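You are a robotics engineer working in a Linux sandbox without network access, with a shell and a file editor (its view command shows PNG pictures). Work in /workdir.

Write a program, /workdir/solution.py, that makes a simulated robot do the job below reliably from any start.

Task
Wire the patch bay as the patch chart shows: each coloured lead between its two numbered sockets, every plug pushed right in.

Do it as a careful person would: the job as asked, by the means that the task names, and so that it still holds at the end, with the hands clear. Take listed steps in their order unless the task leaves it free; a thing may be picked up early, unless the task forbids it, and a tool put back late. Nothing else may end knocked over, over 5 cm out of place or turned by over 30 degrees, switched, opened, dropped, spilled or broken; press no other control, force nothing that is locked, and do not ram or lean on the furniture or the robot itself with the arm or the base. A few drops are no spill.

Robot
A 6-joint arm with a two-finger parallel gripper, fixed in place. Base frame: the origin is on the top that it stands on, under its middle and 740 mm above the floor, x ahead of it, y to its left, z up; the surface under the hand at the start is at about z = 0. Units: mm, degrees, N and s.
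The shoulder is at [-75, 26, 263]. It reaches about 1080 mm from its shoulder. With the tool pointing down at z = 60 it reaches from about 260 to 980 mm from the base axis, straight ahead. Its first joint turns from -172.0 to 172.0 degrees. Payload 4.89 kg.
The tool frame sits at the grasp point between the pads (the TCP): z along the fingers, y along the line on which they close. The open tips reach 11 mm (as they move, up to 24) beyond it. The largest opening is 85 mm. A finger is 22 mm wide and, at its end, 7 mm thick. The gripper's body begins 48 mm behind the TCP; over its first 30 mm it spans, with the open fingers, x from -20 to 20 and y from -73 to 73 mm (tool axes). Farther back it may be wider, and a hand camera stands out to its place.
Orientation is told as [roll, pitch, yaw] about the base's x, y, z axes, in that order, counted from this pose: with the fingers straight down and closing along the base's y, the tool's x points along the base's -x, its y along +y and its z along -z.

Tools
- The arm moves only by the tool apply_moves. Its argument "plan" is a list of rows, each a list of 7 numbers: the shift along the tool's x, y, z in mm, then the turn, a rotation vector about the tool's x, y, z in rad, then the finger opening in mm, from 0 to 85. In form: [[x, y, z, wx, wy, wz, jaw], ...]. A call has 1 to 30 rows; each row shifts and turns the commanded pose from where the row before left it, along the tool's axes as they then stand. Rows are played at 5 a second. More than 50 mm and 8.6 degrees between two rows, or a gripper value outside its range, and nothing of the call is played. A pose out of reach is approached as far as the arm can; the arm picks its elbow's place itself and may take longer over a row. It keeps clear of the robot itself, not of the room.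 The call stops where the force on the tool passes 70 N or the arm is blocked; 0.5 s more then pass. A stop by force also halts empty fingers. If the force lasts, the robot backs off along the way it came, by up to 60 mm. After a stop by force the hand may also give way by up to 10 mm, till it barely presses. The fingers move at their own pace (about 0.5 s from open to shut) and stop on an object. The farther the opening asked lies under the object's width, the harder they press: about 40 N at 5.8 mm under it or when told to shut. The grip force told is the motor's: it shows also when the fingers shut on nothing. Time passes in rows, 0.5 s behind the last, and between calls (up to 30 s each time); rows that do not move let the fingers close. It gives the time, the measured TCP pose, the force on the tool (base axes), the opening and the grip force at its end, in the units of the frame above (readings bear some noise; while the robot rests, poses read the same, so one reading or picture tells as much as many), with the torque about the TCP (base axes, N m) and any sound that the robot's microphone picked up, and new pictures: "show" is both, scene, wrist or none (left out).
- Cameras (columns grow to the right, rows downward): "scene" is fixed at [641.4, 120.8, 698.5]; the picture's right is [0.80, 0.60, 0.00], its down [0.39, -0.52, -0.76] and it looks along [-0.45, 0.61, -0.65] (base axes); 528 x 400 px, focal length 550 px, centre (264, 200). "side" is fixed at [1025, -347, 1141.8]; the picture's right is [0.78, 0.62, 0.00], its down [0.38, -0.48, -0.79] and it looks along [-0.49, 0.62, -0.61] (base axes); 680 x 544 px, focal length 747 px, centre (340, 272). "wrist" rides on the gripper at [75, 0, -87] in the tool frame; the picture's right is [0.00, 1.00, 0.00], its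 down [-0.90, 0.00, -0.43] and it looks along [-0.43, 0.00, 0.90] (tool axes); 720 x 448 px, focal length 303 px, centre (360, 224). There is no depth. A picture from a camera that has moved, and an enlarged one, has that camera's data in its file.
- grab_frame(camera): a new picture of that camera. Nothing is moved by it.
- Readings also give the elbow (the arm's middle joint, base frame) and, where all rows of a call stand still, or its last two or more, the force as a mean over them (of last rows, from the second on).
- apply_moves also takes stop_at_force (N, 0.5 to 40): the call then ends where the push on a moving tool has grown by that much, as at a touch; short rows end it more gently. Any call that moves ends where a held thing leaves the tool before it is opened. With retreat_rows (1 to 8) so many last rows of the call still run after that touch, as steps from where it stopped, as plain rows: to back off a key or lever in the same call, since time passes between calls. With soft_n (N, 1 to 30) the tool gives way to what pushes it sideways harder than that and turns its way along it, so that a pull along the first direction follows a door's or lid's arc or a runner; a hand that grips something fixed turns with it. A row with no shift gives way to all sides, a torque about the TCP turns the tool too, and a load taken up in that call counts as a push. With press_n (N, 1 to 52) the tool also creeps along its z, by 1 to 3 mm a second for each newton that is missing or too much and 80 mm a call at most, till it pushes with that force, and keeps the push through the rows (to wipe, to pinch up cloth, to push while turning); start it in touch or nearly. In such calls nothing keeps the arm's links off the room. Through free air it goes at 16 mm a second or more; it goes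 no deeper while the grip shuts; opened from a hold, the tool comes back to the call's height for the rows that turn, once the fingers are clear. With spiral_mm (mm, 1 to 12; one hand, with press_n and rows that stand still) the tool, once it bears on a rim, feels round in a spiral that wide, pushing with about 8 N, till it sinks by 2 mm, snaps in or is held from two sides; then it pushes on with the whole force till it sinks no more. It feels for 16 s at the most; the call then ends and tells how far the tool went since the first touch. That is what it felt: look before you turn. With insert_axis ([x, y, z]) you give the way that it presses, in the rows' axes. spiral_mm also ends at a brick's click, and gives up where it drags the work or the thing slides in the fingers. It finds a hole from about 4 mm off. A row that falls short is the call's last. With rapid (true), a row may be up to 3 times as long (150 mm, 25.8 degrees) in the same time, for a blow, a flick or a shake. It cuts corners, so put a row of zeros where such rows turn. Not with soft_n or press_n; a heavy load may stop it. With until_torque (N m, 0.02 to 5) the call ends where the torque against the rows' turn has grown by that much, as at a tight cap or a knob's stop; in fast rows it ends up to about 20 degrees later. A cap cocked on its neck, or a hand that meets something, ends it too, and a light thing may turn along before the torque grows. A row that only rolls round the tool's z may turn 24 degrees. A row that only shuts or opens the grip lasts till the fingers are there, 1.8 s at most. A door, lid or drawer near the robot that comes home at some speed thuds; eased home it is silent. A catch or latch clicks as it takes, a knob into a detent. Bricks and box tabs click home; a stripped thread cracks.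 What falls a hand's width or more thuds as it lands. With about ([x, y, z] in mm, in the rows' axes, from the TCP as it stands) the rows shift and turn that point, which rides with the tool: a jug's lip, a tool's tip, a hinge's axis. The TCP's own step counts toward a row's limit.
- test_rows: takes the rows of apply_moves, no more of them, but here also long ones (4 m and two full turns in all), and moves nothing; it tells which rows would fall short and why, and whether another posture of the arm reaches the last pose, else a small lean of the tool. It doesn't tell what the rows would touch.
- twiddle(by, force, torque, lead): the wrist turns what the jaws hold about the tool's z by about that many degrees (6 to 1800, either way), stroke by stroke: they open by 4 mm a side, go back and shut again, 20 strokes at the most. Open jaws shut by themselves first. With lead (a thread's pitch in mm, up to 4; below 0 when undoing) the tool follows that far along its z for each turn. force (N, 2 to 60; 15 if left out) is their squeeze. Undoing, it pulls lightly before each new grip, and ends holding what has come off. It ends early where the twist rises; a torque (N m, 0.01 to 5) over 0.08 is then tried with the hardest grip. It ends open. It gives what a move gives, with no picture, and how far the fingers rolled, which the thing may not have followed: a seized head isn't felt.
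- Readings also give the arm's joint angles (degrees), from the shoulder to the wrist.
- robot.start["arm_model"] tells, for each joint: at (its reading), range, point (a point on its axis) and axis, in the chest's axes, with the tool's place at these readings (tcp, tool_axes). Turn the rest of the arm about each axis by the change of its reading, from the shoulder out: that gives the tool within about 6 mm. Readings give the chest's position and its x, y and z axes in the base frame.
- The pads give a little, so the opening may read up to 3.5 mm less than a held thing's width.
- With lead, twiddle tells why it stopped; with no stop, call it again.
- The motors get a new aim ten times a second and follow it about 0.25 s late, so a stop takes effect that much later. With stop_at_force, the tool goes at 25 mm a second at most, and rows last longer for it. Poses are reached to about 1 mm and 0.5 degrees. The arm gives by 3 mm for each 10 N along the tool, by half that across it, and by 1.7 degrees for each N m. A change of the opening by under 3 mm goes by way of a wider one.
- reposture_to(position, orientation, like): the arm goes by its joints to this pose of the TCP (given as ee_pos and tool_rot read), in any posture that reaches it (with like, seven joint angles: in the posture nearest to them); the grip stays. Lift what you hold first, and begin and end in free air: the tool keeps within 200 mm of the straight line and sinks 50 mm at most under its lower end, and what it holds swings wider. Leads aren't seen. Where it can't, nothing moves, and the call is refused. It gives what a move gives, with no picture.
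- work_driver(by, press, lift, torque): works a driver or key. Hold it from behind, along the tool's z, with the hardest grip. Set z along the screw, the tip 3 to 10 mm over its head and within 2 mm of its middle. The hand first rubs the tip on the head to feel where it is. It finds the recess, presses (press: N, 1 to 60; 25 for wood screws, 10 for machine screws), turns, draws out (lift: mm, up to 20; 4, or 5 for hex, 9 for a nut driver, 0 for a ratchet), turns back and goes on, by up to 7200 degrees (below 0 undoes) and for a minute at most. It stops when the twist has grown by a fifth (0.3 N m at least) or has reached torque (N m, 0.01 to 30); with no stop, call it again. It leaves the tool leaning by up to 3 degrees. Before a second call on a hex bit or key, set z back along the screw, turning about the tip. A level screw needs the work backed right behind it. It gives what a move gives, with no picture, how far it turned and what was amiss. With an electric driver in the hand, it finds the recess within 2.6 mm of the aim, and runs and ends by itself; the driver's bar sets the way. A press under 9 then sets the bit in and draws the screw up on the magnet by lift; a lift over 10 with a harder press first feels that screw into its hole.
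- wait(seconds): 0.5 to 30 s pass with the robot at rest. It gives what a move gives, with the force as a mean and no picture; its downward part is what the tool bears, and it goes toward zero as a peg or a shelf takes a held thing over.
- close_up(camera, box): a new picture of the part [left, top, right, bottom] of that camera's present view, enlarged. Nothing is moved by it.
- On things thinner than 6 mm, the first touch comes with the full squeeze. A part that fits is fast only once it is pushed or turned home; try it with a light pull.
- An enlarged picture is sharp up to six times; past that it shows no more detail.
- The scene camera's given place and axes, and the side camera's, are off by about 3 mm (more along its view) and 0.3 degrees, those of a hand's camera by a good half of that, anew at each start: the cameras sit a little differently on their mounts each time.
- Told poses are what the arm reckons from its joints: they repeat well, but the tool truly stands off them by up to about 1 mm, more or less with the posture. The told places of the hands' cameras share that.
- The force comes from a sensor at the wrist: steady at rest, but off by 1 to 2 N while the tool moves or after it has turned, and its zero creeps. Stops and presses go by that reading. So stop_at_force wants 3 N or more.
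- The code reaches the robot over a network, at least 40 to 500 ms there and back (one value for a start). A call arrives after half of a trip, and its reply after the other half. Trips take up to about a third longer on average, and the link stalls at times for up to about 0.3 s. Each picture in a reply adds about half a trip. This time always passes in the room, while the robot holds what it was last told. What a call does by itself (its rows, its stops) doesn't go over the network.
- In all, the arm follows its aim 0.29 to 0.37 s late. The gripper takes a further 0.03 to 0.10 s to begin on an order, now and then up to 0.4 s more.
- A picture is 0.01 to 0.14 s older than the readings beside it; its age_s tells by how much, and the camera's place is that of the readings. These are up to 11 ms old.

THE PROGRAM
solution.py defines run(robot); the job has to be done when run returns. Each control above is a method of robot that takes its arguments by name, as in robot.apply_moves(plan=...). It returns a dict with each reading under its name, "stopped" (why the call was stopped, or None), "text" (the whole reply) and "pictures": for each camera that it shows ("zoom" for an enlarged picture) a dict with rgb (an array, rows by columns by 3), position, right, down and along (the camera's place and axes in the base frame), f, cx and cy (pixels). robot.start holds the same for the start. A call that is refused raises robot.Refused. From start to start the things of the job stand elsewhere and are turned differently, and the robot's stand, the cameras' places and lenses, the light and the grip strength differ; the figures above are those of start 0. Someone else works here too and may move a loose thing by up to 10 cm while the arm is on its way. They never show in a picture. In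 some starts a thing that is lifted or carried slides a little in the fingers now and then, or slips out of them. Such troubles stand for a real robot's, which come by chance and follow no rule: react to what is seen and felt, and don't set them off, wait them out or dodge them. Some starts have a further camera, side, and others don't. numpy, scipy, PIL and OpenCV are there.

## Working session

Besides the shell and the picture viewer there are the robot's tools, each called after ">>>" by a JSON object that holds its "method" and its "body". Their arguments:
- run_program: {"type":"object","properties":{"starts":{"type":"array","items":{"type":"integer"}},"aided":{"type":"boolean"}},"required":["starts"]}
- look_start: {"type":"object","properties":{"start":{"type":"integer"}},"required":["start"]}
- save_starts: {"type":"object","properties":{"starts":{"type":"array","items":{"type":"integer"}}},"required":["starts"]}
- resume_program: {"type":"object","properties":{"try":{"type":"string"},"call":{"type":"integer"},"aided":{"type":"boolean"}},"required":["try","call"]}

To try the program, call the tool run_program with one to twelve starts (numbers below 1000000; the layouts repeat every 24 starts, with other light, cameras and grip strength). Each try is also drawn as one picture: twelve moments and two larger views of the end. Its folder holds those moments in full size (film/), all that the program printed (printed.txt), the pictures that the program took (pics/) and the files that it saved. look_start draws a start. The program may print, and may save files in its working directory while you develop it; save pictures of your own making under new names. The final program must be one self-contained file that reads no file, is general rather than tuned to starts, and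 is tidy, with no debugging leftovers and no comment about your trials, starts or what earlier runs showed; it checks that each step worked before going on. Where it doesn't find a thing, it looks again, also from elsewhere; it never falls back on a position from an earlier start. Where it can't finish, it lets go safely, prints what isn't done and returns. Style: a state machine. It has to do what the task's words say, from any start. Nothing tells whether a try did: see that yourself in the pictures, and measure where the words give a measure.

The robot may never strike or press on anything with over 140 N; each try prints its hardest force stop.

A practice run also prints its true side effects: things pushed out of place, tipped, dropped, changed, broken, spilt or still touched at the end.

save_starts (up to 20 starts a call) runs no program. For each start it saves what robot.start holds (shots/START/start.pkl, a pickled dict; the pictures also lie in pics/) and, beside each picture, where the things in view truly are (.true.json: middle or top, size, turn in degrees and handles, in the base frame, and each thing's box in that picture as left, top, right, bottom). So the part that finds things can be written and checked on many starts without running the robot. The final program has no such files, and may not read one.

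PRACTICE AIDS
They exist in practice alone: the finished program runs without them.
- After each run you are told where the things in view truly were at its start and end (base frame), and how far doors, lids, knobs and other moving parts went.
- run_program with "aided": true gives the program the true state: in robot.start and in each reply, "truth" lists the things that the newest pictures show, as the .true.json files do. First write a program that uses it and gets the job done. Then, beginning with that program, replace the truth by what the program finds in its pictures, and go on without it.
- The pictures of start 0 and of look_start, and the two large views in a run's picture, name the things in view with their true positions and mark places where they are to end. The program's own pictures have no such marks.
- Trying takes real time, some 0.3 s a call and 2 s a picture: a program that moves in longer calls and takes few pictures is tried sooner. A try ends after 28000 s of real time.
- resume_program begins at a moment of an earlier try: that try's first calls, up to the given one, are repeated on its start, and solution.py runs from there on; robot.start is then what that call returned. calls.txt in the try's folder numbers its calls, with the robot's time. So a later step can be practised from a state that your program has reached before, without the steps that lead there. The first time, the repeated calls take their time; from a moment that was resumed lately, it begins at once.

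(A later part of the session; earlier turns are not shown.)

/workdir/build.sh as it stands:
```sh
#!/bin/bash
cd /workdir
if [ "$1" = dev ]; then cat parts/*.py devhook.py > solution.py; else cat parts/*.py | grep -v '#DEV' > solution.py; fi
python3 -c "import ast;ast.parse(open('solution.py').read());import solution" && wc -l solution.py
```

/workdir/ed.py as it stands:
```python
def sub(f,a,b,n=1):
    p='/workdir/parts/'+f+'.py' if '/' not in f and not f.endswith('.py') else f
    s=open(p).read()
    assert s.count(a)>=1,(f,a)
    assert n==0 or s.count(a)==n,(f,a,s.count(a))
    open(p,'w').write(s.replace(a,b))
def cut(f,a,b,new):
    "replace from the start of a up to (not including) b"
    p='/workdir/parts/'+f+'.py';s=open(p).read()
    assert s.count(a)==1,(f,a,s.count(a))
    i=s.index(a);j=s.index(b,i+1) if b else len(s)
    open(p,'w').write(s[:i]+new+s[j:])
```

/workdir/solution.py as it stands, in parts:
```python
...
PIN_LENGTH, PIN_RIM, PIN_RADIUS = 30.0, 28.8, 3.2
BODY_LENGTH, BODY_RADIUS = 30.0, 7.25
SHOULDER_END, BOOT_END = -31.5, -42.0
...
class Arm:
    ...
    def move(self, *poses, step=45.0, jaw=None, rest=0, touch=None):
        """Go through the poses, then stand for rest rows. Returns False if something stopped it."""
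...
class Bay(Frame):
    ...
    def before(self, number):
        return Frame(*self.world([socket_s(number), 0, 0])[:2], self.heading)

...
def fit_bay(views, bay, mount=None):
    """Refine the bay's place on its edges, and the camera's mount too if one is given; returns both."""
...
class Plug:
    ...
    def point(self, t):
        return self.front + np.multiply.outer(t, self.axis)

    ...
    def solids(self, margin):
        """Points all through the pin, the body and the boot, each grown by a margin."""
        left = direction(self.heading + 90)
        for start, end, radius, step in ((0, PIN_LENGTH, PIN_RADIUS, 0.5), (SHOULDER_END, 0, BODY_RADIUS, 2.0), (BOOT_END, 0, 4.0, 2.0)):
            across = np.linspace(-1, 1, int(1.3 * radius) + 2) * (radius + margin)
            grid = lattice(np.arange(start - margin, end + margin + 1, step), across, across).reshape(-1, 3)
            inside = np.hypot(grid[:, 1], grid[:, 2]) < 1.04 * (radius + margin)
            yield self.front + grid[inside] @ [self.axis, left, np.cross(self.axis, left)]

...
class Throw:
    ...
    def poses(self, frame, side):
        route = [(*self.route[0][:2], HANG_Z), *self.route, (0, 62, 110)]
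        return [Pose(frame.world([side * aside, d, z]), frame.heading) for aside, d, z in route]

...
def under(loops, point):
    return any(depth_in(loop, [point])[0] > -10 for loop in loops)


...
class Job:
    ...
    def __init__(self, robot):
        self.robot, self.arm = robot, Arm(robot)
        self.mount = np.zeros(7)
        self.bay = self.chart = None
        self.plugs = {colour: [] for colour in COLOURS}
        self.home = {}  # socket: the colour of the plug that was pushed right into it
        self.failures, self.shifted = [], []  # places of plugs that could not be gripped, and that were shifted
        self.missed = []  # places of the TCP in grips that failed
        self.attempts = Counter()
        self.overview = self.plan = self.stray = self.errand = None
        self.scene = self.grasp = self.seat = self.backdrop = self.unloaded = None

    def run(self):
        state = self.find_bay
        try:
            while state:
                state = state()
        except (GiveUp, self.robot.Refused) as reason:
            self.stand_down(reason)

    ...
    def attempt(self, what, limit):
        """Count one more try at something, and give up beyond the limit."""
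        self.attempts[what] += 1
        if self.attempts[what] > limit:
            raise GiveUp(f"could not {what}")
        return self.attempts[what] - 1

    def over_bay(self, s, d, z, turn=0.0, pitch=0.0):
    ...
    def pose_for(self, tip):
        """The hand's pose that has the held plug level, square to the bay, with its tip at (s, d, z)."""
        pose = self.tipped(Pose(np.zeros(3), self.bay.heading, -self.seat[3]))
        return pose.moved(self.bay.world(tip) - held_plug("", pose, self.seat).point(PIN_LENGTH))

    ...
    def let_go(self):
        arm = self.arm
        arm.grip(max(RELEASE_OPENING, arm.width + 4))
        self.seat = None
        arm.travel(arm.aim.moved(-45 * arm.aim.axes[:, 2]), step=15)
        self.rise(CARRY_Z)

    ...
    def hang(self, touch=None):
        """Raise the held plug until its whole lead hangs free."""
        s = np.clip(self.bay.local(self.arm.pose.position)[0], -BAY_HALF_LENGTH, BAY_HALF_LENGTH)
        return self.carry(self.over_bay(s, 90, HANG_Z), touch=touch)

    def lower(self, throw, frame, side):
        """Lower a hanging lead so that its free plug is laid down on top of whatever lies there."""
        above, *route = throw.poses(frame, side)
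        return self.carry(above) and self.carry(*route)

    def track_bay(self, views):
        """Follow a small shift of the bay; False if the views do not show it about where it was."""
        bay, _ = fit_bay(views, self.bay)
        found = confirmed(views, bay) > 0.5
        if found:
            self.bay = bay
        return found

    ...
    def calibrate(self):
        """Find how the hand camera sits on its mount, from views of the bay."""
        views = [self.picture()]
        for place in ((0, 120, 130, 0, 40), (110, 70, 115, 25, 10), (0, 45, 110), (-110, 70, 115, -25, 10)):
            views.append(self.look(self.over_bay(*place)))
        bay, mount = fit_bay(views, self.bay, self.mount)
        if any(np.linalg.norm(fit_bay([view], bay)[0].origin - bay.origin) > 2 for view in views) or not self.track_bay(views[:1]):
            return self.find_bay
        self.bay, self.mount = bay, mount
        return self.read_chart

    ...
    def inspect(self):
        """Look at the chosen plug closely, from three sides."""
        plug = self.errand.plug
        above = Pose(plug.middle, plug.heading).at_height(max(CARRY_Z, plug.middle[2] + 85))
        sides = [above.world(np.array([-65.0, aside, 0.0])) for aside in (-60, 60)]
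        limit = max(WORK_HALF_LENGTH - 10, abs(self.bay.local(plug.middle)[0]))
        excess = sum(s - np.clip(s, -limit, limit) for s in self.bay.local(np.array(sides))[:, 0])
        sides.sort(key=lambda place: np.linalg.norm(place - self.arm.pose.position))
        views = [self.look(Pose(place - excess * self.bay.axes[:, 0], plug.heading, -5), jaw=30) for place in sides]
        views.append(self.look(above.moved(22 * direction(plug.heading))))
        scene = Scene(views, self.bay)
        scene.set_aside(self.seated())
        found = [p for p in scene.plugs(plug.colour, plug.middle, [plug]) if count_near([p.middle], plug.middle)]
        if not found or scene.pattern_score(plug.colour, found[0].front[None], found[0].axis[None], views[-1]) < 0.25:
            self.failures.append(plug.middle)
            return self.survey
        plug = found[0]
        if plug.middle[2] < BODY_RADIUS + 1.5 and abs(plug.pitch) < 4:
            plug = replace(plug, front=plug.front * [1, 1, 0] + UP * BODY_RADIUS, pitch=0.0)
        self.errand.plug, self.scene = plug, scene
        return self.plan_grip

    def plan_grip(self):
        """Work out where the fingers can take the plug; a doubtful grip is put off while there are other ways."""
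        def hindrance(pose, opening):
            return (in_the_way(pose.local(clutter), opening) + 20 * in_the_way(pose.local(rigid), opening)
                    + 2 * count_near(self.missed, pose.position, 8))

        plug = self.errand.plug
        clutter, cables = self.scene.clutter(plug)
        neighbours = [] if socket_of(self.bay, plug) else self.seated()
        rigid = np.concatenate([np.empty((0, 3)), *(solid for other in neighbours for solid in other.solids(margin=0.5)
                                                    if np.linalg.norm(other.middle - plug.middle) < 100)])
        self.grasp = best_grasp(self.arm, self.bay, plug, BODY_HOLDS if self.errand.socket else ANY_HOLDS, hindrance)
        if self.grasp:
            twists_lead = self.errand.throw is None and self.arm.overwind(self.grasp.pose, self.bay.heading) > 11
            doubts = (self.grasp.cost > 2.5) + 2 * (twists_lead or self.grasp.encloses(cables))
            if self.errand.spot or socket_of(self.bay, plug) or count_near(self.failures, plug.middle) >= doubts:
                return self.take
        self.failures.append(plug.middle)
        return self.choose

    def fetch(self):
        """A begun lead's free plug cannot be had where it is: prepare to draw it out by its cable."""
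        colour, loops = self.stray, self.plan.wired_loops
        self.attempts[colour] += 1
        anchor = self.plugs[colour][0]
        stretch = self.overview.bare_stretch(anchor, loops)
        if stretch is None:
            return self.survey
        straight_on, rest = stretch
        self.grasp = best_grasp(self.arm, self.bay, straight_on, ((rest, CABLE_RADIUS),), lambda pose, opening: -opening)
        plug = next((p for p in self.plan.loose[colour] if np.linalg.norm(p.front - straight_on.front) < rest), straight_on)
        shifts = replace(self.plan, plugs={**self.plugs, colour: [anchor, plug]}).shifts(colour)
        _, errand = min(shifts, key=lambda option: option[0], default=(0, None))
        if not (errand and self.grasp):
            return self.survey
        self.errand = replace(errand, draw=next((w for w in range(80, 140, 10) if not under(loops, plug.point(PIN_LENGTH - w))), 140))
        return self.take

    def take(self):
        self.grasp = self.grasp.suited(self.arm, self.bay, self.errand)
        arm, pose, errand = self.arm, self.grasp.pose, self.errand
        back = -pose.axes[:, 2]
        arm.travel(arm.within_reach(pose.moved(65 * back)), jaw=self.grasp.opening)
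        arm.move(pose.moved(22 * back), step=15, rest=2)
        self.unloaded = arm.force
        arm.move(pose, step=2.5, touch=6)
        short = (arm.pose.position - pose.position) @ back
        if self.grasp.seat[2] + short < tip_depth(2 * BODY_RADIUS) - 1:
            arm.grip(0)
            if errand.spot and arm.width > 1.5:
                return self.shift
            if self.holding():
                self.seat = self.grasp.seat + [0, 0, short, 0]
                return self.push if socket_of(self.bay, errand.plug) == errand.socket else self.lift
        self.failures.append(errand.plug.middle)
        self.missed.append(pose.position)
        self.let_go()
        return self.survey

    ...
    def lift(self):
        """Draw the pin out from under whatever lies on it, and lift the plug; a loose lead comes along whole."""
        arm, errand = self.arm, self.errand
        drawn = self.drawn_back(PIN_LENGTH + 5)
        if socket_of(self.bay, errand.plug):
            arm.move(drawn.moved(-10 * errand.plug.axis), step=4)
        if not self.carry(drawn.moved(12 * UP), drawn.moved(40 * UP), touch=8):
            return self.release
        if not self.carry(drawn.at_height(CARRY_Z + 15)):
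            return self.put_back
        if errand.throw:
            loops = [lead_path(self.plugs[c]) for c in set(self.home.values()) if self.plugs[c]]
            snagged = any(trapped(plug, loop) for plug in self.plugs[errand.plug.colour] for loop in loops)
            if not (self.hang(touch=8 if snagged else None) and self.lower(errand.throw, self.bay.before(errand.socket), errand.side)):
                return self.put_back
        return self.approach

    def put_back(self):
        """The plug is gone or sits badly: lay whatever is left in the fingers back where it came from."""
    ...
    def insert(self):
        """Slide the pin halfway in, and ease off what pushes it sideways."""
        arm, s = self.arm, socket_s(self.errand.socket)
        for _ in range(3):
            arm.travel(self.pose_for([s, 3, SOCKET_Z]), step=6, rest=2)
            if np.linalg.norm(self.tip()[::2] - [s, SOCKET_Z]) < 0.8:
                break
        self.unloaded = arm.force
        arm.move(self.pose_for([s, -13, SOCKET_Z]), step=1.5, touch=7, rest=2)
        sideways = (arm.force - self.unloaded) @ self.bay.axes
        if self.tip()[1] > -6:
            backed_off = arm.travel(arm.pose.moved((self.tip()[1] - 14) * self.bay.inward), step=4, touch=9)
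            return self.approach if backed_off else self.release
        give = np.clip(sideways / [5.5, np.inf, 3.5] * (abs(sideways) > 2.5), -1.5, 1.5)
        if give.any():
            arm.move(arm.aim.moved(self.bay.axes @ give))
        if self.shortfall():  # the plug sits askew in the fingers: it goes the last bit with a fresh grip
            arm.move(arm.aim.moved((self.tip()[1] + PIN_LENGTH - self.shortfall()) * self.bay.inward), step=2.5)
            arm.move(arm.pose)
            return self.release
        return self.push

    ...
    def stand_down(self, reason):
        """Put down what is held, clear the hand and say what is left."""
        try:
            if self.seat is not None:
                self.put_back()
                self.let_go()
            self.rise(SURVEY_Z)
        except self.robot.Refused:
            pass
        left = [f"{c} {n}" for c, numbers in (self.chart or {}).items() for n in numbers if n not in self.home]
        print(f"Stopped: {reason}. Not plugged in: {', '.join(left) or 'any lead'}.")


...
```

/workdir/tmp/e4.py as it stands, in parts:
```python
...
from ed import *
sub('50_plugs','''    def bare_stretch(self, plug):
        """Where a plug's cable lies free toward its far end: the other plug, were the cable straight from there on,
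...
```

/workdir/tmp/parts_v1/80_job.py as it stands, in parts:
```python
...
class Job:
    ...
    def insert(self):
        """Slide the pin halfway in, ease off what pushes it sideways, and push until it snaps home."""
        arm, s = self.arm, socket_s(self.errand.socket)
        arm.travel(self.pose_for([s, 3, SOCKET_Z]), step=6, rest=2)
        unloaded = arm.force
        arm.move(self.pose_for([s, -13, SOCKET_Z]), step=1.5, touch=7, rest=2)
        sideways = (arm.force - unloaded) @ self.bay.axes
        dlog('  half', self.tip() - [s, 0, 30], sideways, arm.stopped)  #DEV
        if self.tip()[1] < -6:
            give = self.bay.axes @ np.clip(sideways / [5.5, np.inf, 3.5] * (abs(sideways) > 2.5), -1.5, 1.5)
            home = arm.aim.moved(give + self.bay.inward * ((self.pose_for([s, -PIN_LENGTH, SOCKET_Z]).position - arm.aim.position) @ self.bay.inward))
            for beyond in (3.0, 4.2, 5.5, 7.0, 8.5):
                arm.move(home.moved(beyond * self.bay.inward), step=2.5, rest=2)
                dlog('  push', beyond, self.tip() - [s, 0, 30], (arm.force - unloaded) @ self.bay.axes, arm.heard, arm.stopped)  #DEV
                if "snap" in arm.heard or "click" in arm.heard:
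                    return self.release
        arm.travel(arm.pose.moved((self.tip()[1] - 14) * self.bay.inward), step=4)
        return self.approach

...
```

```bash
cd /workdir && cat > tmp/e6.py <<'EOF'
import sys; sys.path.insert(0,'/workdir')
from ed import *
sub('80_job','''        return self.attempts[what] - 1
''','')
sub('80_job','''        except (GiveUp, self.robot.Refused) as reason:
''','''        except Exception as reason:  # whatever ends the job early, the hand has to let go safely
''')
sub('80_job','''                self.put_back()
                self.let_go()
''','''                self.put_back()
            if self.arm.jaw == 0:
                self.let_go()
''')
sub('80_job','''        self.overview = self.plan = self.stray = self.errand = None
        self.scene = self.grasp = self.seat = self.backdrop = self.unloaded = None
''','''        self.overview = self.close_look = None  # the Scenes of the last survey, and of the chosen plug
        self.plan = self.errand = self.grasp = None
        self.stray = None  # the colour of a lead whose free plug is to be fetched by its cable
        self.seat = None  # how the held plug sits in the fingers, see held_plug
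        self.backdrop = None  # a View of the held plug over the bay's top
        self.unloaded = None  # the force reading just before the pin goes in
''')
sub('80_job','self.errand.plug, self.scene = plug, scene','self.errand.plug, self.close_look = plug, scene')
sub('80_job','self.scene.clutter','self.close_look.clutter')
sub('80_job','''        self.unloaded = arm.force
        arm.move(pose, step=2.5''','''        self.unloaded = arm.force  #DEV
        arm.move(pose, step=2.5''')
sub('50_plugs','''        for start, end, radius, step in ((0, PIN_LENGTH, PIN_RADIUS, 0.5), (SHOULDER_END, 0, BODY_RADIUS, 2.0), (BOOT_END, 0, 4.0, 2.0)):
''','''        parts = (0, PIN_LENGTH, PIN_RADIUS, 0.5), (SHOULDER_END, 0, BODY_RADIUS, 2.0), (BOOT_END, 0, 4.0, 2.0)
        for start, end, radius, step in parts:
''')
sub('80_job','''        if any(np.linalg.norm(fit_bay([view], bay)[0].origin - bay.origin) > 2 for view in views) or not self.track_bay(views[:1]):
''','''        views_agree = all(np.linalg.norm(fit_bay([view], bay)[0].origin - bay.origin) < 2 for view in views)
        if not (views_agree and self.track_bay(views[:1])):
''')
sub('80_job','''        self.errand = replace(errand, draw=next((w for w in range(80, 140, 10) if not under(loops, plug.point(PIN_LENGTH - w))), 140))
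''','''        ways_out = (way for way in range(80, 140, 10) if not under(loops, plug.point(PIN_LENGTH - way)))
        self.errand = replace(errand, draw=next(ways_out, 140))
''')
sub('80_job','''            if not (self.hang(touch=8 if snagged else None) and self.lower(errand.throw, self.bay.before(errand.socket), errand.side)):
''','''            if not (self.hang(touch=8 if snagged else None) and self.lower()):
''')
sub('80_job','''    def lower(self, throw, frame, side):''','''    def lower(self):''')
sub('80_job','''above, *route = throw.poses(frame, side)''','''above, *route = self.errand.throw.poses(self.bay.before(self.errand.socket), self.errand.side)''')
# the reading before insertion is only needed within that state
sub('80_job','''        self.unloaded = None  # the force reading just before the pin goes in
''','')
sub('80_job','''        self.unloaded = arm.force
        arm.move(self.pose_for([s, -13''','''        unloaded = arm.force
        self.unloaded = unloaded  #DEV
        arm.move(self.pose_for([s, -13''')
sub('80_job','sideways = (arm.force - self.unloaded)','sideways = (arm.force - unloaded)')
sub('80_job','''        print(f"Stopped: {reason}. Not plugged in: {', '.join(left) or 'any lead'}.")''','''        print(f"Stopped: {reason}. Not plugged in: {', '.join(left) if self.chart else 'all leads'}.")''')
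EOF
python3 tmp/e6.py && ./build.sh && cp -r parts tmp/parts_v6 && grep -n 'self\.scene\|unloaded' solution.py; md5sum solution.py
```

```text
1742 solution.py
1687:        unloaded = arm.force
1689:        sideways = (arm.force - unloaded) @ self.bay.axes
49b557415a5ff1a63fd565ce2f873741  solution.py
```

>>> {"method": "run_program", "body": {"starts": [1200,1201,1202,1203,1205,1207,1210,1214,1215,1218,1221,1223]}}

```text
start 1200: the program ran to its end; ended at 868 s after 462 calls; force stops 0; side effects: none; picture: runs/026_start1200/film.png
truly, at the start (base frame, mm): green patch lead middle [158.0, 341.0, 3.0]; green patch plug middle [55.0, 383.0, 7.0], turned 57.0 degrees; green patch plug middle [78.0, 419.0, 7.0], turned 57.0 degrees; red patch lead middle [294.0, 481.0, 3.0]; red patch plug middle [183.0, 484.0, 7.0], turned 77.0 degrees; red patch plug middle [192.0, 525.0, 7.0], turned 77.0 degrees; white patch lead middle [255.0, 626.0, 3.0]; white patch plug middle [150.0, 590.0, 7.0], turned 98.0 degrees; white patch plug middle [144.0, 631.0, 7.0], turned 98.0 degrees; yellow patch lead middle [277.0, 701.0, 3.0]; yellow patch plug middle [168.0, 678.0, 7.0], turned 91.0 degrees; yellow patch plug middle [167.0, 720.0, 7.0], turned 91.0 degrees; orange patch lead middle [264.0, 762.0, 3.0]; orange patch plug middle [153.0, 761.0, 7.0], turned 80.0 degrees; orange patch plug middle [160.0, 803.0, 7.0], turned 80.0 degrees; blue patch lead middle [250.0, 893.0, 3.0]
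truly, at the end (base frame, mm): green patch lead middle [159.0, 703.0, 19.0]; green patch plug middle [51.0, 676.0, 30.0], turned 90.0 degrees; green patch plug middle [51.0, 732.0, 30.0], turned 90.0 degrees; red patch lead middle [157.0, 564.0, 17.0]; red patch plug middle [51.0, 508.0, 30.0], turned 90.0 degrees; red patch plug middle [51.0, 620.0, 30.0], turned 90.0 degrees; white patch lead middle [158.0, 844.0, 17.0]; white patch plug middle [50.0, 816.0, 30.0], turned 90.0 degrees; white patch plug middle [51.0, 872.0, 30.0], turned 90.0 degrees; yellow patch lead middle [158.0, 605.0, 16.0]; yellow patch plug middle [51.0, 564.0, 30.0], turned 90.0 degrees; yellow patch plug middle [51.0, 648.0, 30.0], turned 90.0 degrees; orange patch lead middle [158.0, 732.0, 16.0]; orange patch plug middle [51.0, 704.0, 30.0], turned 89.0 degrees; orange patch plug middle [51.0, 760.0, 30.0], turned 91.0 degrees; blue patch lead middle [159.0, 563.0, 19.0]
All leads are plugged in as the chart shows.

start 1201: the program ran to its end; ended at 858 s after 456 calls; force stops 0; side effects: none; picture: runs/026_start1201/film.png
truly, at the start (base frame, mm): green patch lead middle [251.0, 445.0, 3.0]; green patch plug middle [148.0, 404.0, 7.0], turned 101.0 degrees; green patch plug middle [140.0, 446.0, 7.0], turned 101.0 degrees; red patch lead middle [300.0, 536.0, 3.0]; red patch plug middle [194.0, 502.0, 7.0], turned 97.0 degrees; red patch plug middle [189.0, 544.0, 7.0], turned 97.0 degrees; white patch lead middle [282.0, 640.0, 3.0]; white patch plug middle [172.0, 636.0, 7.0], turned 83.0 degrees; white patch plug middle [177.0, 678.0, 7.0], turned 79.0 degrees; yellow patch lead middle [259.0, 711.0, 3.0]; yellow patch plug middle [148.0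, 728.0, 7.0], turned 71.0 degrees; yellow patch plug middle [164.0, 767.0, 7.0], turned 70.0 degrees; orange patch lead middle [262.0, 781.0, 5.0]; orange patch plug middle [158.0, 820.0, 10.0], turned -106.0 degrees; orange patch plug middle [194.0, 855.0, 7.0], turned -147.0 degrees; blue patch lead middle [226.0, 934.0, 3.0]
truly, at the end (base frame, mm): green patch lead middle [168.0, 715.0, 21.0]; green patch plug middle [58.0, 694.0, 30.0], turned 87.0 degrees; green patch plug middle [62.0, 750.0, 30.0], turned 87.0 degrees; red patch lead middle [157.0, 577.0, 17.0]; red patch plug middle [49.0, 526.0, 30.0], turned 87.0 degrees; red patch plug middle [55.0, 638.0, 30.0], turned 87.0 degrees; white patch lead middle [175.0, 858.0, 16.0]; white patch plug middle [66.0, 834.0, 30.0], turned 87.0 degrees; white patch plug middle [69.0, 890.0, 30.0], turned 87.0 degrees; yellow patch lead middle [161.0, 618.0, 16.0]; yellow patch plug middle [52.0, 582.0, 30.0], turned 86.0 degrees; yellow patch plug middle [57.0, 666.0, 30.0], turned 87.0 degrees; orange patch lead middle [170.0, 743.0, 21.0]; orange patch plug middle [63.0, 778.0, 30.0], turned -93.0 degrees; orange patch plug middle [61.0, 722.0, 30.0], turned -93.0 degrees; blue patch lead middle [160.0, 573.0, 19.0]
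All leads are plugged in as the chart shows.

start 1202: the program ran to its end; ended at 977 s after 511 calls; force stops 0; side effects: none; picture: runs/026_start1202/film.png
truly, at the start (base frame, mm): green patch lead middle [258.0, -218.0, 3.0]; green patch plug middle [271.0, -107.0, 7.0], turned -17.0 degrees; green patch plug middle [311.0, -120.0, 7.0], turned -17.0 degrees; red patch lead middle [450.0, -204.0, 3.0]; red patch plug middle [388.0, -111.0, 7.0], turned 23.0 degrees; red patch plug middle [426.0, -95.0, 7.0], turned 23.0 degrees; white patch lead middle [567.0, -225.0, 3.0]; white patch plug middle [495.0, -140.0, 7.0], turned 29.0 degrees; white patch plug middle [531.0, -119.0, 7.0], turned 29.0 degrees; yellow patch lead middle [686.0, -238.0, 3.0]; yellow patch plug middle [620.0, -150.0, 7.0], turned 26.0 degrees; yellow patch plug middle [657.0, -131.0, 7.0], turned 26.0 degrees; orange patch lead middle [797.0, -190.0, 3.0]; orange patch plug middle [727.0, -103.0, 7.0], turned 28.0 degrees; orange patch plug middle [764.0, -84.0, 7.0], turned 28.0 degrees; blue patch lead middle [923.0, -143.0, 3.0]
truly, at the end (base frame, mm): green patch lead middle [611.0, -122.0, 16.0]; green patch plug middle [582.0, -14.0, 30.0], turned 0.0 degrees; green patch plug middle [638.0, -15.0, 30.0], turned 0.0 degrees; red patch lead middle [469.0, -119.0, 16.0]; red patch plug middle [414.0, -14.0, 30.0], turned 0.0 degrees; red patch plug middle [525.0, -14.0, 30.0], turned -1.0 degrees; white patch lead middle [749.0, -122.0, 17.0]; white patch plug middle [722.0, -15.0, 30.0], turned 0.0 degrees; white patch plug middle [778.0, -15.0, 30.0], turned 0.0 degrees; yellow patch lead middle [510.0, -121.0, 18.0]; yellow patch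 plug middle [469.0, -14.0, 30.0], turned 0.0 degrees; yellow patch plug middle [554.0, -14.0, 30.0], turned 0.0 degrees; orange patch lead middle [637.0, -122.0, 18.0]; orange patch plug middle [610.0, -14.0, 30.0], turned 0.0 degrees; orange patch plug middle [666.0, -15.0, 30.0], turned 0.0 degrees; blue patch lead middle [468.0, -122.0, 18.0]
All leads are plugged in as the chart shows.

start 1203: the program ran to its end; ended at 920 s after 497 calls; force stops 0; side effects: none; picture: runs/026_start1203/film.png
truly, at the start (base frame, mm): green patch lead middle [235.0, 438.0, 3.0]; green patch plug middle [124.0, 430.0, 7.0], turned 83.0 degrees; green patch plug middle [129.0, 472.0, 7.0], turned 83.0 degrees; red patch lead middle [234.0, 552.0, 3.0]; red patch plug middle [124.0, 535.0, 7.0], turned 88.0 degrees; red patch plug middle [125.0, 577.0, 7.0], turned 88.0 degrees; white patch lead middle [285.0, 656.0, 3.0]; white patch plug middle [176.0, 639.0, 7.0], turned 88.0 degrees; white patch plug middle [177.0, 681.0, 7.0], turned 88.0 degrees; yellow patch lead middle [271.0, 774.0, 5.0]; yellow patch plug middle [185.0, 708.0, 7.0], turned 116.0 degrees; yellow patch plug middle [160.0, 747.0, 7.0], turned 111.0 degrees; orange patch lead middle [238.0, 779.0, 5.0]; orange patch plug middle [128.0, 807.0, 7.0], turned 66.0 degrees; orange patch plug middle [152.0, 848.0, 7.0], turned 63.0 degrees; blue patch lead middle [280.0, 897.0, 3.0]
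truly, at the end (base frame, mm): green patch lead middle [161.0, 650.0, 19.0]; green patch plug middle [51.0, 634.0, 30.0], turned 84.0 degrees; green patch plug middle [56.0, 690.0, 30.0], turned 84.0 degrees; red patch lead middle [145.0, 512.0, 16.0]; red patch plug middle [34.0, 467.0, 30.0], turned 84.0 degrees; red patch plug middle [45.0, 578.0, 30.0], turned 85.0 degrees; white patch lead middle [174.0, 790.0, 16.0]; white patch plug middle [65.0, 773.0, 30.0], turned 84.0 degrees; white patch plug middle [70.0, 829.0, 30.0], turned 84.0 degrees; yellow patch lead middle [151.0, 553.0, 17.0]; yellow patch plug middle [40.0, 522.0, 30.0], turned 84.0 degrees; yellow patch plug middle [48.0, 606.0, 30.0], turned 84.0 degrees; orange patch lead middle [164.0, 679.0, 17.0]; orange patch plug middle [54.0, 662.0, 30.0], turned 84.0 degrees; orange patch plug middle [59.0, 718.0, 30.0], turned 85.0 degrees; blue patch lead middle [148.0, 511.0, 20.0]
All leads are plugged in as the chart shows.

start 1205: the program ran to its end; ended at 947 s after 467 calls; force stops 0; side effects: none; picture: runs/026_start1205/film.png
truly, at the start (base frame, mm): green patch lead middle [278.0, 446.0, 3.0]; green patch plug middle [171.0, 417.0, 7.0], turned 94.0 degrees; green patch plug middle [168.0, 459.0, 7.0], turned 94.0 degrees; red patch lead middle [238.0, 566.0, 3.0]; red patch plug middle [145.0, 506.0, 7.0], turned 112.0 degrees; red patch plug middle [129.0, 545.0, 7.0], turned 112.0 degrees; white patch lead middle [263.0, 644.0, 3.0]; white patch plug middle [163.0, 597.0, 7.0], turned 104.0 degrees; white patch plug middle [152.0, 638.0, 7.0], turned 104.0 degrees; yellow patch lead middle [294.0, 720.0, 3.0]; yellow patch plug middle [184.0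, 708.0, 7.0], turned 85.0 degrees; yellow patch plug middle [187.0, 750.0, 7.0], turned 85.0 degrees; orange patch lead middle [114.0, 880.0, 3.0]; orange patch plug middle [8.0, 911.0, 7.0], turned 63.0 degrees; orange patch plug middle [27.0, 948.0, 7.0], turned 63.0 degrees; blue patch lead middle [315.0, 912.0, 3.0]
truly, at the end (base frame, mm): green patch lead middle [169.0, 666.0, 19.0]; green patch plug middle [62.0, 638.0, 30.0], turned 91.0 degrees; green patch plug middle [61.0, 694.0, 30.0], turned 91.0 degrees; red patch lead middle [170.0, 528.0, 16.0]; red patch plug middle [66.0, 470.0, 30.0], turned 91.0 degrees; red patch plug middle [63.0, 582.0, 30.0], turned 91.0 degrees; white patch lead middle [166.0, 807.0, 16.0]; white patch plug middle [59.0, 778.0, 30.0], turned 91.0 degrees; white patch plug middle [58.0, 834.0, 30.0], turned 91.0 degrees; yellow patch lead middle [171.0, 569.0, 18.0]; yellow patch plug middle [64.0, 526.0, 30.0], turned 91.0 degrees; yellow patch plug middle [62.0, 609.0, 30.0], turned 91.0 degrees; orange patch lead middle [168.0, 696.0, 16.0]; orange patch plug middle [61.0, 665.0, 30.0], turned 91.0 degrees; orange patch plug middle [60.0, 722.0, 30.0], turned 92.0 degrees; blue patch lead middle [172.0, 527.0, 19.0]
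All leads are plugged in as the chart shows.

start 1207: the program ran to its end; ended at 879 s after 482 calls; force stops 0; side effects: none; picture: runs/026_start1207/film.png
truly, at the start (base frame, mm): green patch lead middle [269.0, -225.0, 3.0]; green patch plug middle [288.0, -115.0, 7.0], turned -20.0 degrees; green patch plug middle [327.0, -130.0, 7.0], turned -20.0 degrees; red patch lead middle [458.0, -215.0, 3.0]; red patch plug middle [410.0, -115.0, 7.0], turned 15.0 degrees; red patch plug middle [451.0, -104.0, 7.0], turned 15.0 degrees; white patch lead middle [545.0, -237.0, 3.0]; white patch plug middle [516.0, -130.0, 7.0], turned 4.0 degrees; white patch plug middle [558.0, -127.0, 7.0], turned 4.0 degrees; yellow patch lead middle [665.0, -231.0, 5.0]; yellow patch plug middle [646.0, -119.0, 7.0], turned 0.0 degrees; yellow patch plug middle [686.0, -124.0, 7.0], turned 0.0 degrees; orange patch lead middle [715.0, -233.0, 5.0]; orange patch plug middle [736.0, -128.0, 7.0], turned -22.0 degrees; orange patch plug middle [762.0, -132.0, 7.0], turned -15.0 degrees; blue patch lead middle [818.0, -251.0, 3.0]
truly, at the end (base frame, mm): green patch lead middle [589.0, -127.0, 20.0]; green patch plug middle [558.0, -20.0, 30.0], turned 2.0 degrees; green patch plug middle [614.0, -18.0, 30.0], turned 1.0 degrees; red patch lead middle [448.0, -128.0, 17.0]; red patch plug middle [391.0, -25.0, 30.0], turned 2.0 degrees; red patch plug middle [502.0, -21.0, 30.0], turned 2.0 degrees; white patch lead middle [729.0, -122.0, 17.0]; white patch plug middle [698.0, -16.0, 30.0], turned 2.0 degrees; white patch plug middle [754.0, -14.0, 30.0], turned 2.0 degrees; yellow patch lead middle [488.0, -128.0, 17.0]; yellow patch plug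 middle [446.0, -23.0, 30.0], turned 2.0 degrees; yellow patch plug middle [530.0, -20.0, 30.0], turned 2.0 degrees; orange patch lead middle [614.0, -126.0, 17.0]; orange patch plug middle [586.0, -19.0, 30.0], turned 1.0 degrees; orange patch plug middle [643.0, -18.0, 30.0], turned 2.0 degrees; blue patch lead middle [449.0, -131.0, 19.0]
All leads are plugged in as the chart shows.

start 1210: the program ran to its end; ended at 847 s after 487 calls; force stops 0; side effects: none; picture: runs/026_start1210/film.png
truly, at the start (base frame, mm): green patch lead middle [317.0, -204.0, 3.0]; green patch plug middle [298.0, -94.0, 7.0], turned -1.0 degrees; green patch plug middle [340.0, -95.0, 7.0], turned -1.0 degrees; red patch lead middle [476.0, -189.0, 3.0]; red patch plug middle [415.0, -96.0, 7.0], turned 23.0 degrees; red patch plug middle [453.0, -80.0, 7.0], turned 23.0 degrees; white patch lead middle [528.0, -225.0, 5.0]; white patch plug middle [520.0, -114.0, 7.0], turned -5.0 degrees; white patch plug middle [560.0, -119.0, 7.0], turned -7.0 degrees; yellow patch lead middle [630.0, -188.0, 3.0]; yellow patch plug middle [611.0, -79.0, 7.0], turned -1.0 degrees; yellow patch plug middle [653.0, -79.0, 7.0], turned -1.0 degrees; orange patch lead middle [779.0, -244.0, 3.0]; orange patch plug middle [715.0, -152.0, 7.0], turned 24.0 degrees; orange patch plug middle [754.0, -135.0, 7.0], turned 24.0 degrees; blue patch lead middle [795.0, -191.0, 5.0]
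truly, at the end (base frame, mm): green patch lead middle [605.0, -133.0, 18.0]; green patch plug middle [579.0, -25.0, 30.0], turned -1.0 degrees; green patch plug middle [635.0, -26.0, 30.0], turned -1.0 degrees; red patch lead middle [466.0, -128.0, 16.0]; red patch plug middle [412.0, -22.0, 30.0], turned -1.0 degrees; red patch plug middle [523.0, -24.0, 30.0], turned -1.0 degrees; white patch lead middle [746.0, -136.0, 17.0]; white patch plug middle [719.0, -27.0, 30.0], turned -1.0 degrees; white patch plug middle [775.0, -29.0, 30.0], turned -1.0 degrees; yellow patch lead middle [507.0, -131.0, 18.0]; yellow patch plug middle [467.0, -23.0, 30.0], turned -1.0 degrees; yellow patch plug middle [551.0, -24.0, 30.0], turned -1.0 degrees; orange patch lead middle [631.0, -133.0, 19.0]; orange patch plug middle [664.0, -26.0, 30.0], turned 180.0 degrees; orange patch plug middle [607.0, -25.0, 30.0], turned 178.0 degrees; blue patch lead middle [465.0, -131.0, 19.0]
All leads are plugged in as the chart shows.

start 1214: the program ran to its end; ended at 1066 s after 553 calls; force stops 0; side effects: none; picture: runs/026_start1214/film.png
truly, at the start (base frame, mm): green patch lead middle [254.0, 312.0, 3.0]; green patch plug middle [143.0, 305.0, 7.0], turned 83.0 degrees; green patch plug middle [149.0, 346.0, 7.0], turned 83.0 degrees; red patch lead middle [324.0, 470.0, 3.0]; red patch plug middle [217.0, 440.0, 7.0], turned 95.0 degrees; red patch plug middle [213.0, 482.0, 7.0], turned 95.0 degrees; white patch lead middle [266.0, 557.0, 5.0]; white patch plug middle [157.0, 532.0, 7.0], turned 94.0 degrees; white patch plug middle [157.0, 574.0, 7.0], turned 92.0 degrees; yellow patch lead middle [242.0, 604.0, 5.0]; yellow patch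 plug middle [135.0, 623.0, 7.0], turned 69.0 degrees; yellow patch plug middle [141.0, 653.0, 7.0], turned 73.0 degrees; orange patch lead middle [235.0, 682.0, 3.0]; orange patch plug middle [126.0, 704.0, 7.0], turned 68.0 degrees; orange patch plug middle [142.0, 743.0, 7.0], turned 68.0 degrees; blue patch lead middle [269.0, 824.0, 3.0]
truly, at the end (base frame, mm): green patch lead middle [153.0, 572.0, 18.0]; green patch plug middle [48.0, 535.0, 30.0], turned 95.0 degrees; green patch plug middle [43.0, 590.0, 30.0], turned 95.0 degrees; red patch lead middle [164.0, 432.0, 17.0]; red patch plug middle [64.0, 368.0, 30.0], turned 96.0 degrees; red patch plug middle [54.0, 479.0, 30.0], turned 96.0 degrees; white patch lead middle [139.0, 713.0, 17.0]; white patch plug middle [35.0, 674.0, 30.0], turned 95.0 degrees; white patch plug middle [30.0, 730.0, 30.0], turned 95.0 degrees; yellow patch lead middle [162.0, 473.0, 17.0]; yellow patch plug middle [59.0, 423.0, 30.0], turned 95.0 degrees; yellow patch plug middle [51.0, 507.0, 30.0], turned 95.0 degrees; orange patch lead middle [150.0, 601.0, 16.0]; orange patch plug middle [46.0, 562.0, 30.0], turned 95.0 degrees; orange patch plug middle [41.0, 619.0, 30.0], turned 96.0 degrees; blue patch lead middle [167.0, 434.0, 19.0]
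All leads are plugged in as the chart shows.

start 1215: the program ran to its end; ended at 933 s after 459 calls; force stops 0; side effects: none; picture: runs/026_start1215/film.png
truly, at the start (base frame, mm): green patch lead middle [123.0, 245.0, 3.0]; green patch plug middle [12.0, 249.0, 7.0], turned 77.0 degrees; green patch plug middle [21.0, 290.0, 7.0], turned 77.0 degrees; red patch lead middle [241.0, 402.0, 3.0]; red patch plug middle [131.0, 415.0, 7.0], turned 72.0 degrees; red patch plug middle [143.0, 455.0, 7.0], turned 72.0 degrees; white patch lead middle [292.0, 580.0, 5.0]; white patch plug middle [225.0, 489.0, 7.0], turned 130.0 degrees; white patch plug middle [176.0, 557.0, 7.0], turned 110.0 degrees; yellow patch lead middle [288.0, 615.0, 5.0]; yellow patch plug middle [175.0, 617.0, 7.0], turned 81.0 degrees; yellow patch plug middle [186.0, 648.0, 7.0], turned 84.0 degrees; orange patch lead middle [331.0, 703.0, 3.0]; orange patch plug middle [221.0, 688.0, 7.0], turned 87.0 degrees; orange patch plug middle [223.0, 730.0, 7.0], turned 87.0 degrees; blue patch lead middle [239.0, 773.0, 3.0]
truly, at the end (base frame, mm): green patch lead middle [167.0, 603.0, 18.0]; green patch plug middle [62.0, 566.0, 30.0], turned 95.0 degrees; green patch plug middle [58.0, 622.0, 30.0], turned 94.0 degrees; red patch lead middle [176.0, 462.0, 16.0]; red patch plug middle [76.0, 399.0, 30.0], turned 95.0 degrees; red patch plug middle [67.0, 510.0, 30.0], turned 94.0 degrees; white patch lead middle [156.0, 743.0, 16.0]; white patch plug middle [51.0, 706.0, 30.0], turned 95.0 degrees; white patch plug middle [46.0, 762.0, 30.0], turned 95.0 degrees; yellow patch lead middle [164.0, 510.0, 21.0]; yellow patch plug middle [64.0, 538.0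, 30.0], turned -87.0 degrees; yellow patch plug middle [71.0, 455.0, 30.0], turned -85.0 degrees; orange patch lead middle [166.0, 631.0, 16.0]; orange patch plug middle [60.0, 594.0, 30.0], turned 94.0 degrees; orange patch plug middle [56.0, 650.0, 30.0], turned 95.0 degrees; blue patch lead middle [179.0, 464.0, 23.0]
All leads are plugged in as the chart shows.

start 1218: the program ran to its end; ended at 976 s after 512 calls; force stops 0; side effects: none; picture: runs/026_start1218/film.png
truly, at the start (base frame, mm): green patch lead middle [174.0, 244.0, 3.0]; green patch plug middle [74.0, 294.0, 7.0], turned 53.0 degrees; green patch plug middle [100.0, 327.0, 7.0], turned 53.0 degrees; red patch lead middle [240.0, 456.0, 3.0]; red patch plug middle [132.0, 429.0, 7.0], turned 93.0 degrees; red patch plug middle [130.0, 471.0, 7.0], turned 93.0 degrees; white patch lead middle [258.0, 587.0, 3.0]; white patch plug middle [159.0, 537.0, 7.0], turned 106.0 degrees; white patch plug middle [147.0, 577.0, 7.0], turned 106.0 degrees; yellow patch lead middle [237.0, 649.0, 3.0]; yellow patch plug middle [128.0, 628.0, 7.0], turned 90.0 degrees; yellow patch plug middle [127.0, 670.0, 7.0], turned 91.0 degrees; orange patch lead middle [268.0, 738.0, 3.0]; orange patch plug middle [160.0, 714.0, 7.0], turned 92.0 degrees; orange patch plug middle [158.0, 756.0, 7.0], turned 92.0 degrees; blue patch lead middle [171.0, 888.0, 3.0]
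truly, at the end (base frame, mm): green patch lead middle [166.0, 613.0, 18.0]; green patch plug middle [61.0, 578.0, 30.0], turned 94.0 degrees; green patch plug middle [57.0, 634.0, 30.0], turned 94.0 degrees; red patch lead middle [173.0, 473.0, 16.0]; red patch plug middle [71.0, 411.0, 30.0], turned 94.0 degrees; red patch plug middle [64.0, 523.0, 30.0], turned 94.0 degrees; white patch lead middle [157.0, 753.0, 17.0]; white patch plug middle [52.0, 718.0, 30.0], turned 94.0 degrees; white patch plug middle [48.0, 774.0, 30.0], turned 94.0 degrees; yellow patch lead middle [172.0, 514.0, 17.0]; yellow patch plug middle [68.0, 467.0, 30.0], turned 94.0 degrees; yellow patch plug middle [62.0, 550.0, 30.0], turned 93.0 degrees; orange patch lead middle [164.0, 642.0, 17.0]; orange patch plug middle [59.0, 606.0, 30.0], turned 93.0 degrees; orange patch plug middle [55.0, 662.0, 30.0], turned 94.0 degrees; blue patch lead middle [176.0, 472.0, 21.0]
All leads are plugged in as the chart shows.

start 1221: the program ran to its end; ended at 770 s after 476 calls; force stops 0; side effects: none; picture: runs/026_start1221/film.png
truly, at the start (base frame, mm): green patch lead middle [193.0, 402.0, 3.0]; green patch plug middle [100.0, 348.0, 7.0], turned 117.0 degrees; green patch plug middle [81.0, 386.0, 7.0], turned 117.0 degrees; red patch lead middle [292.0, 437.0, 3.0]; red patch plug middle [182.0, 457.0, 7.0], turned 69.0 degrees; red patch plug middle [198.0, 496.0, 7.0], turned 69.0 degrees; white patch lead middle [245.0, 527.0, 3.0]; white patch plug middle [138.0, 559.0, 7.0], turned 62.0 degrees; white patch plug middle [158.0, 596.0, 7.0], turned 62.0 degrees; yellow patch lead middle [253.0, 636.0, 3.0]; yellow patch plug middle [148.0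, 670.0, 7.0], turned 61.0 degrees; yellow patch plug middle [168.0, 707.0, 7.0], turned 61.0 degrees; orange patch lead middle [255.0, 757.0, 3.0]; orange patch plug middle [144.0, 761.0, 7.0], turned 77.0 degrees; orange patch plug middle [154.0, 802.0, 7.0], turned 77.0 degrees; blue patch lead middle [123.0, 890.0, 3.0]
truly, at the end (base frame, mm): green patch lead middle [185.0, 656.0, 21.0]; green patch plug middle [78.0, 643.0, 30.0], turned 89.0 degrees; green patch plug middle [79.0, 699.0, 30.0], turned 89.0 degrees; red patch lead middle [182.0, 530.0, 18.0]; red patch plug middle [76.0, 475.0, 30.0], turned 89.0 degrees; red patch plug middle [77.0, 587.0, 30.0], turned 90.0 degrees; white patch lead middle [188.0, 809.0, 16.0]; white patch plug middle [80.0, 783.0, 30.0], turned 89.0 degrees; white patch plug middle [81.0, 839.0, 30.0], turned 89.0 degrees; yellow patch lead middle [184.0, 571.0, 16.0]; yellow patch plug middle [76.0, 531.0, 30.0], turned 89.0 degrees; yellow patch plug middle [78.0, 615.0, 30.0], turned 89.0 degrees; orange patch lead middle [186.0, 691.0, 18.0]; orange patch plug middle [78.0, 671.0, 30.0], turned 89.0 degrees; orange patch plug middle [79.0, 727.0, 30.0], turned 90.0 degrees; blue patch lead middle [184.0, 528.0, 20.0]
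All leads are plugged in as the chart shows.

start 1223: the program ran to its end; ended at 863 s after 477 calls; force stops 0; side effects: none; picture: runs/026_start1223/film.png
truly, at the start (base frame, mm): green patch lead middle [237.0, 418.0, 3.0]; green patch plug middle [130.0, 391.0, 7.0], turned 93.0 degrees; green patch plug middle [127.0, 433.0, 7.0], turned 93.0 degrees; red patch lead middle [334.0, 522.0, 3.0]; red patch plug middle [225.0, 501.0, 7.0], turned 90.0 degrees; red patch plug middle [225.0, 543.0, 7.0], turned 90.0 degrees; white patch lead middle [263.0, 604.0, 3.0]; white patch plug middle [156.0, 575.0, 7.0], turned 94.0 degrees; white patch plug middle [153.0, 617.0, 7.0], turned 94.0 degrees; yellow patch lead middle [256.0, 671.0, 3.0]; yellow patch plug middle [146.0, 656.0, 7.0], turned 87.0 degrees; yellow patch plug middle [148.0, 698.0, 7.0], turned 87.0 degrees; orange patch lead middle [298.0, 793.0, 3.0]; orange patch plug middle [192.0, 761.0, 7.0], turned 96.0 degrees; orange patch plug middle [187.0, 802.0, 7.0], turned 96.0 degrees; blue patch lead middle [269.0, 896.0, 3.0]
truly, at the end (base frame, mm): green patch lead middle [183.0, 659.0, 19.0]; green patch plug middle [76.0, 629.0, 30.0], turned 92.0 degrees; green patch plug middle [74.0, 685.0, 30.0], turned 92.0 degrees; red patch lead middle [184.0, 521.0, 16.0]; red patch plug middle [81.0, 461.0, 30.0], turned 92.0 degrees; red patch plug middle [77.0, 573.0, 30.0], turned 92.0 degrees; white patch lead middle [177.0, 801.0, 16.0]; white patch plug middle [70.0, 769.0, 30.0], turned 92.0 degrees; white patch plug middle [69.0, 825.0, 30.0], turned 92.0 degrees; yellow patch lead middle [184.0, 562.0, 18.0]; yellow patch plug middle [79.0, 517.0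, 30.0], turned 92.0 degrees; yellow patch plug middle [76.0, 601.0, 30.0], turned 92.0 degrees; orange patch lead middle [181.0, 688.0, 15.0]; orange patch plug middle [75.0, 657.0, 30.0], turned 91.0 degrees; orange patch plug middle [72.0, 714.0, 30.0], turned 93.0 degrees; blue patch lead middle [187.0, 520.0, 19.0]
All leads are plugged in as the chart shows.
```

```bash
cd /workdir; cat runs/026*/calls.txt | sed -E 's/^[0-9]+ [0-9.]+ s //; s/[0-9]+/N/g' | cut -c1-90 | sort | uniq -c | sort -rn | head; ls runs/026_start1200/pics | tail -4; ls runs/026_start1200/pics | wc -l; ls runs/026_start1200/film; cat $(ls runs/026_start1200/pics/*.json | tail -1) | cut -c1-400
```

```text
   4279 apply_moves
   1128 grab_frame
    432 close_up
511_wrist.json
511_wrist.png
513_wrist.json
513_wrist.png
248
00_0s.png
01_36s.png
02_65s.png
03_107s.png
04_165s.png
05_206s.png
06_285s.png
07_356s.png
08_491s.png
09_677s.png
10_751s.png
11_868s.png
{"position": [251.3, 491.6, 342.9], "right": [-0.0058, -1.0, 0.0013], "down": [-0.9362, 0.0059, 0.3512], "along": [-0.3512, 0.0008, -0.9363], "f": 303.2, "cx": 360.0, "cy": 224.0, "age_s": 0.057}
```

```bash
cd /workdir && md5sum solution.py && wc -l solution.py && ls runs | tail -15 && ls runs/026_start1200 && ls runs/026_start1200/pics | tail -12 && cat runs/026_start1200/printed.txt
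```

```text
49b557415a5ff1a63fd565ce2f873741  solution.py
1742 solution.py
025_start261
025_start262
025_start263
026_start1200
026_start1201
026_start1202
026_start1203
026_start1205
026_start1207
026_start1210
026_start1214
026_start1215
026_start1218
026_start1221
026_start1223
calls.txt
film
film.png
pics
printed.txt
solution.py
492_zoom.json
492_zoom.png
495_zoom.json
495_zoom.png
498_zoom.json
498_zoom.png
509_wrist.json
509_wrist.png
511_wrist.json
511_wrist.png
513_wrist.json
513_wrist.png
All leads are plugged in as the chart shows.
```

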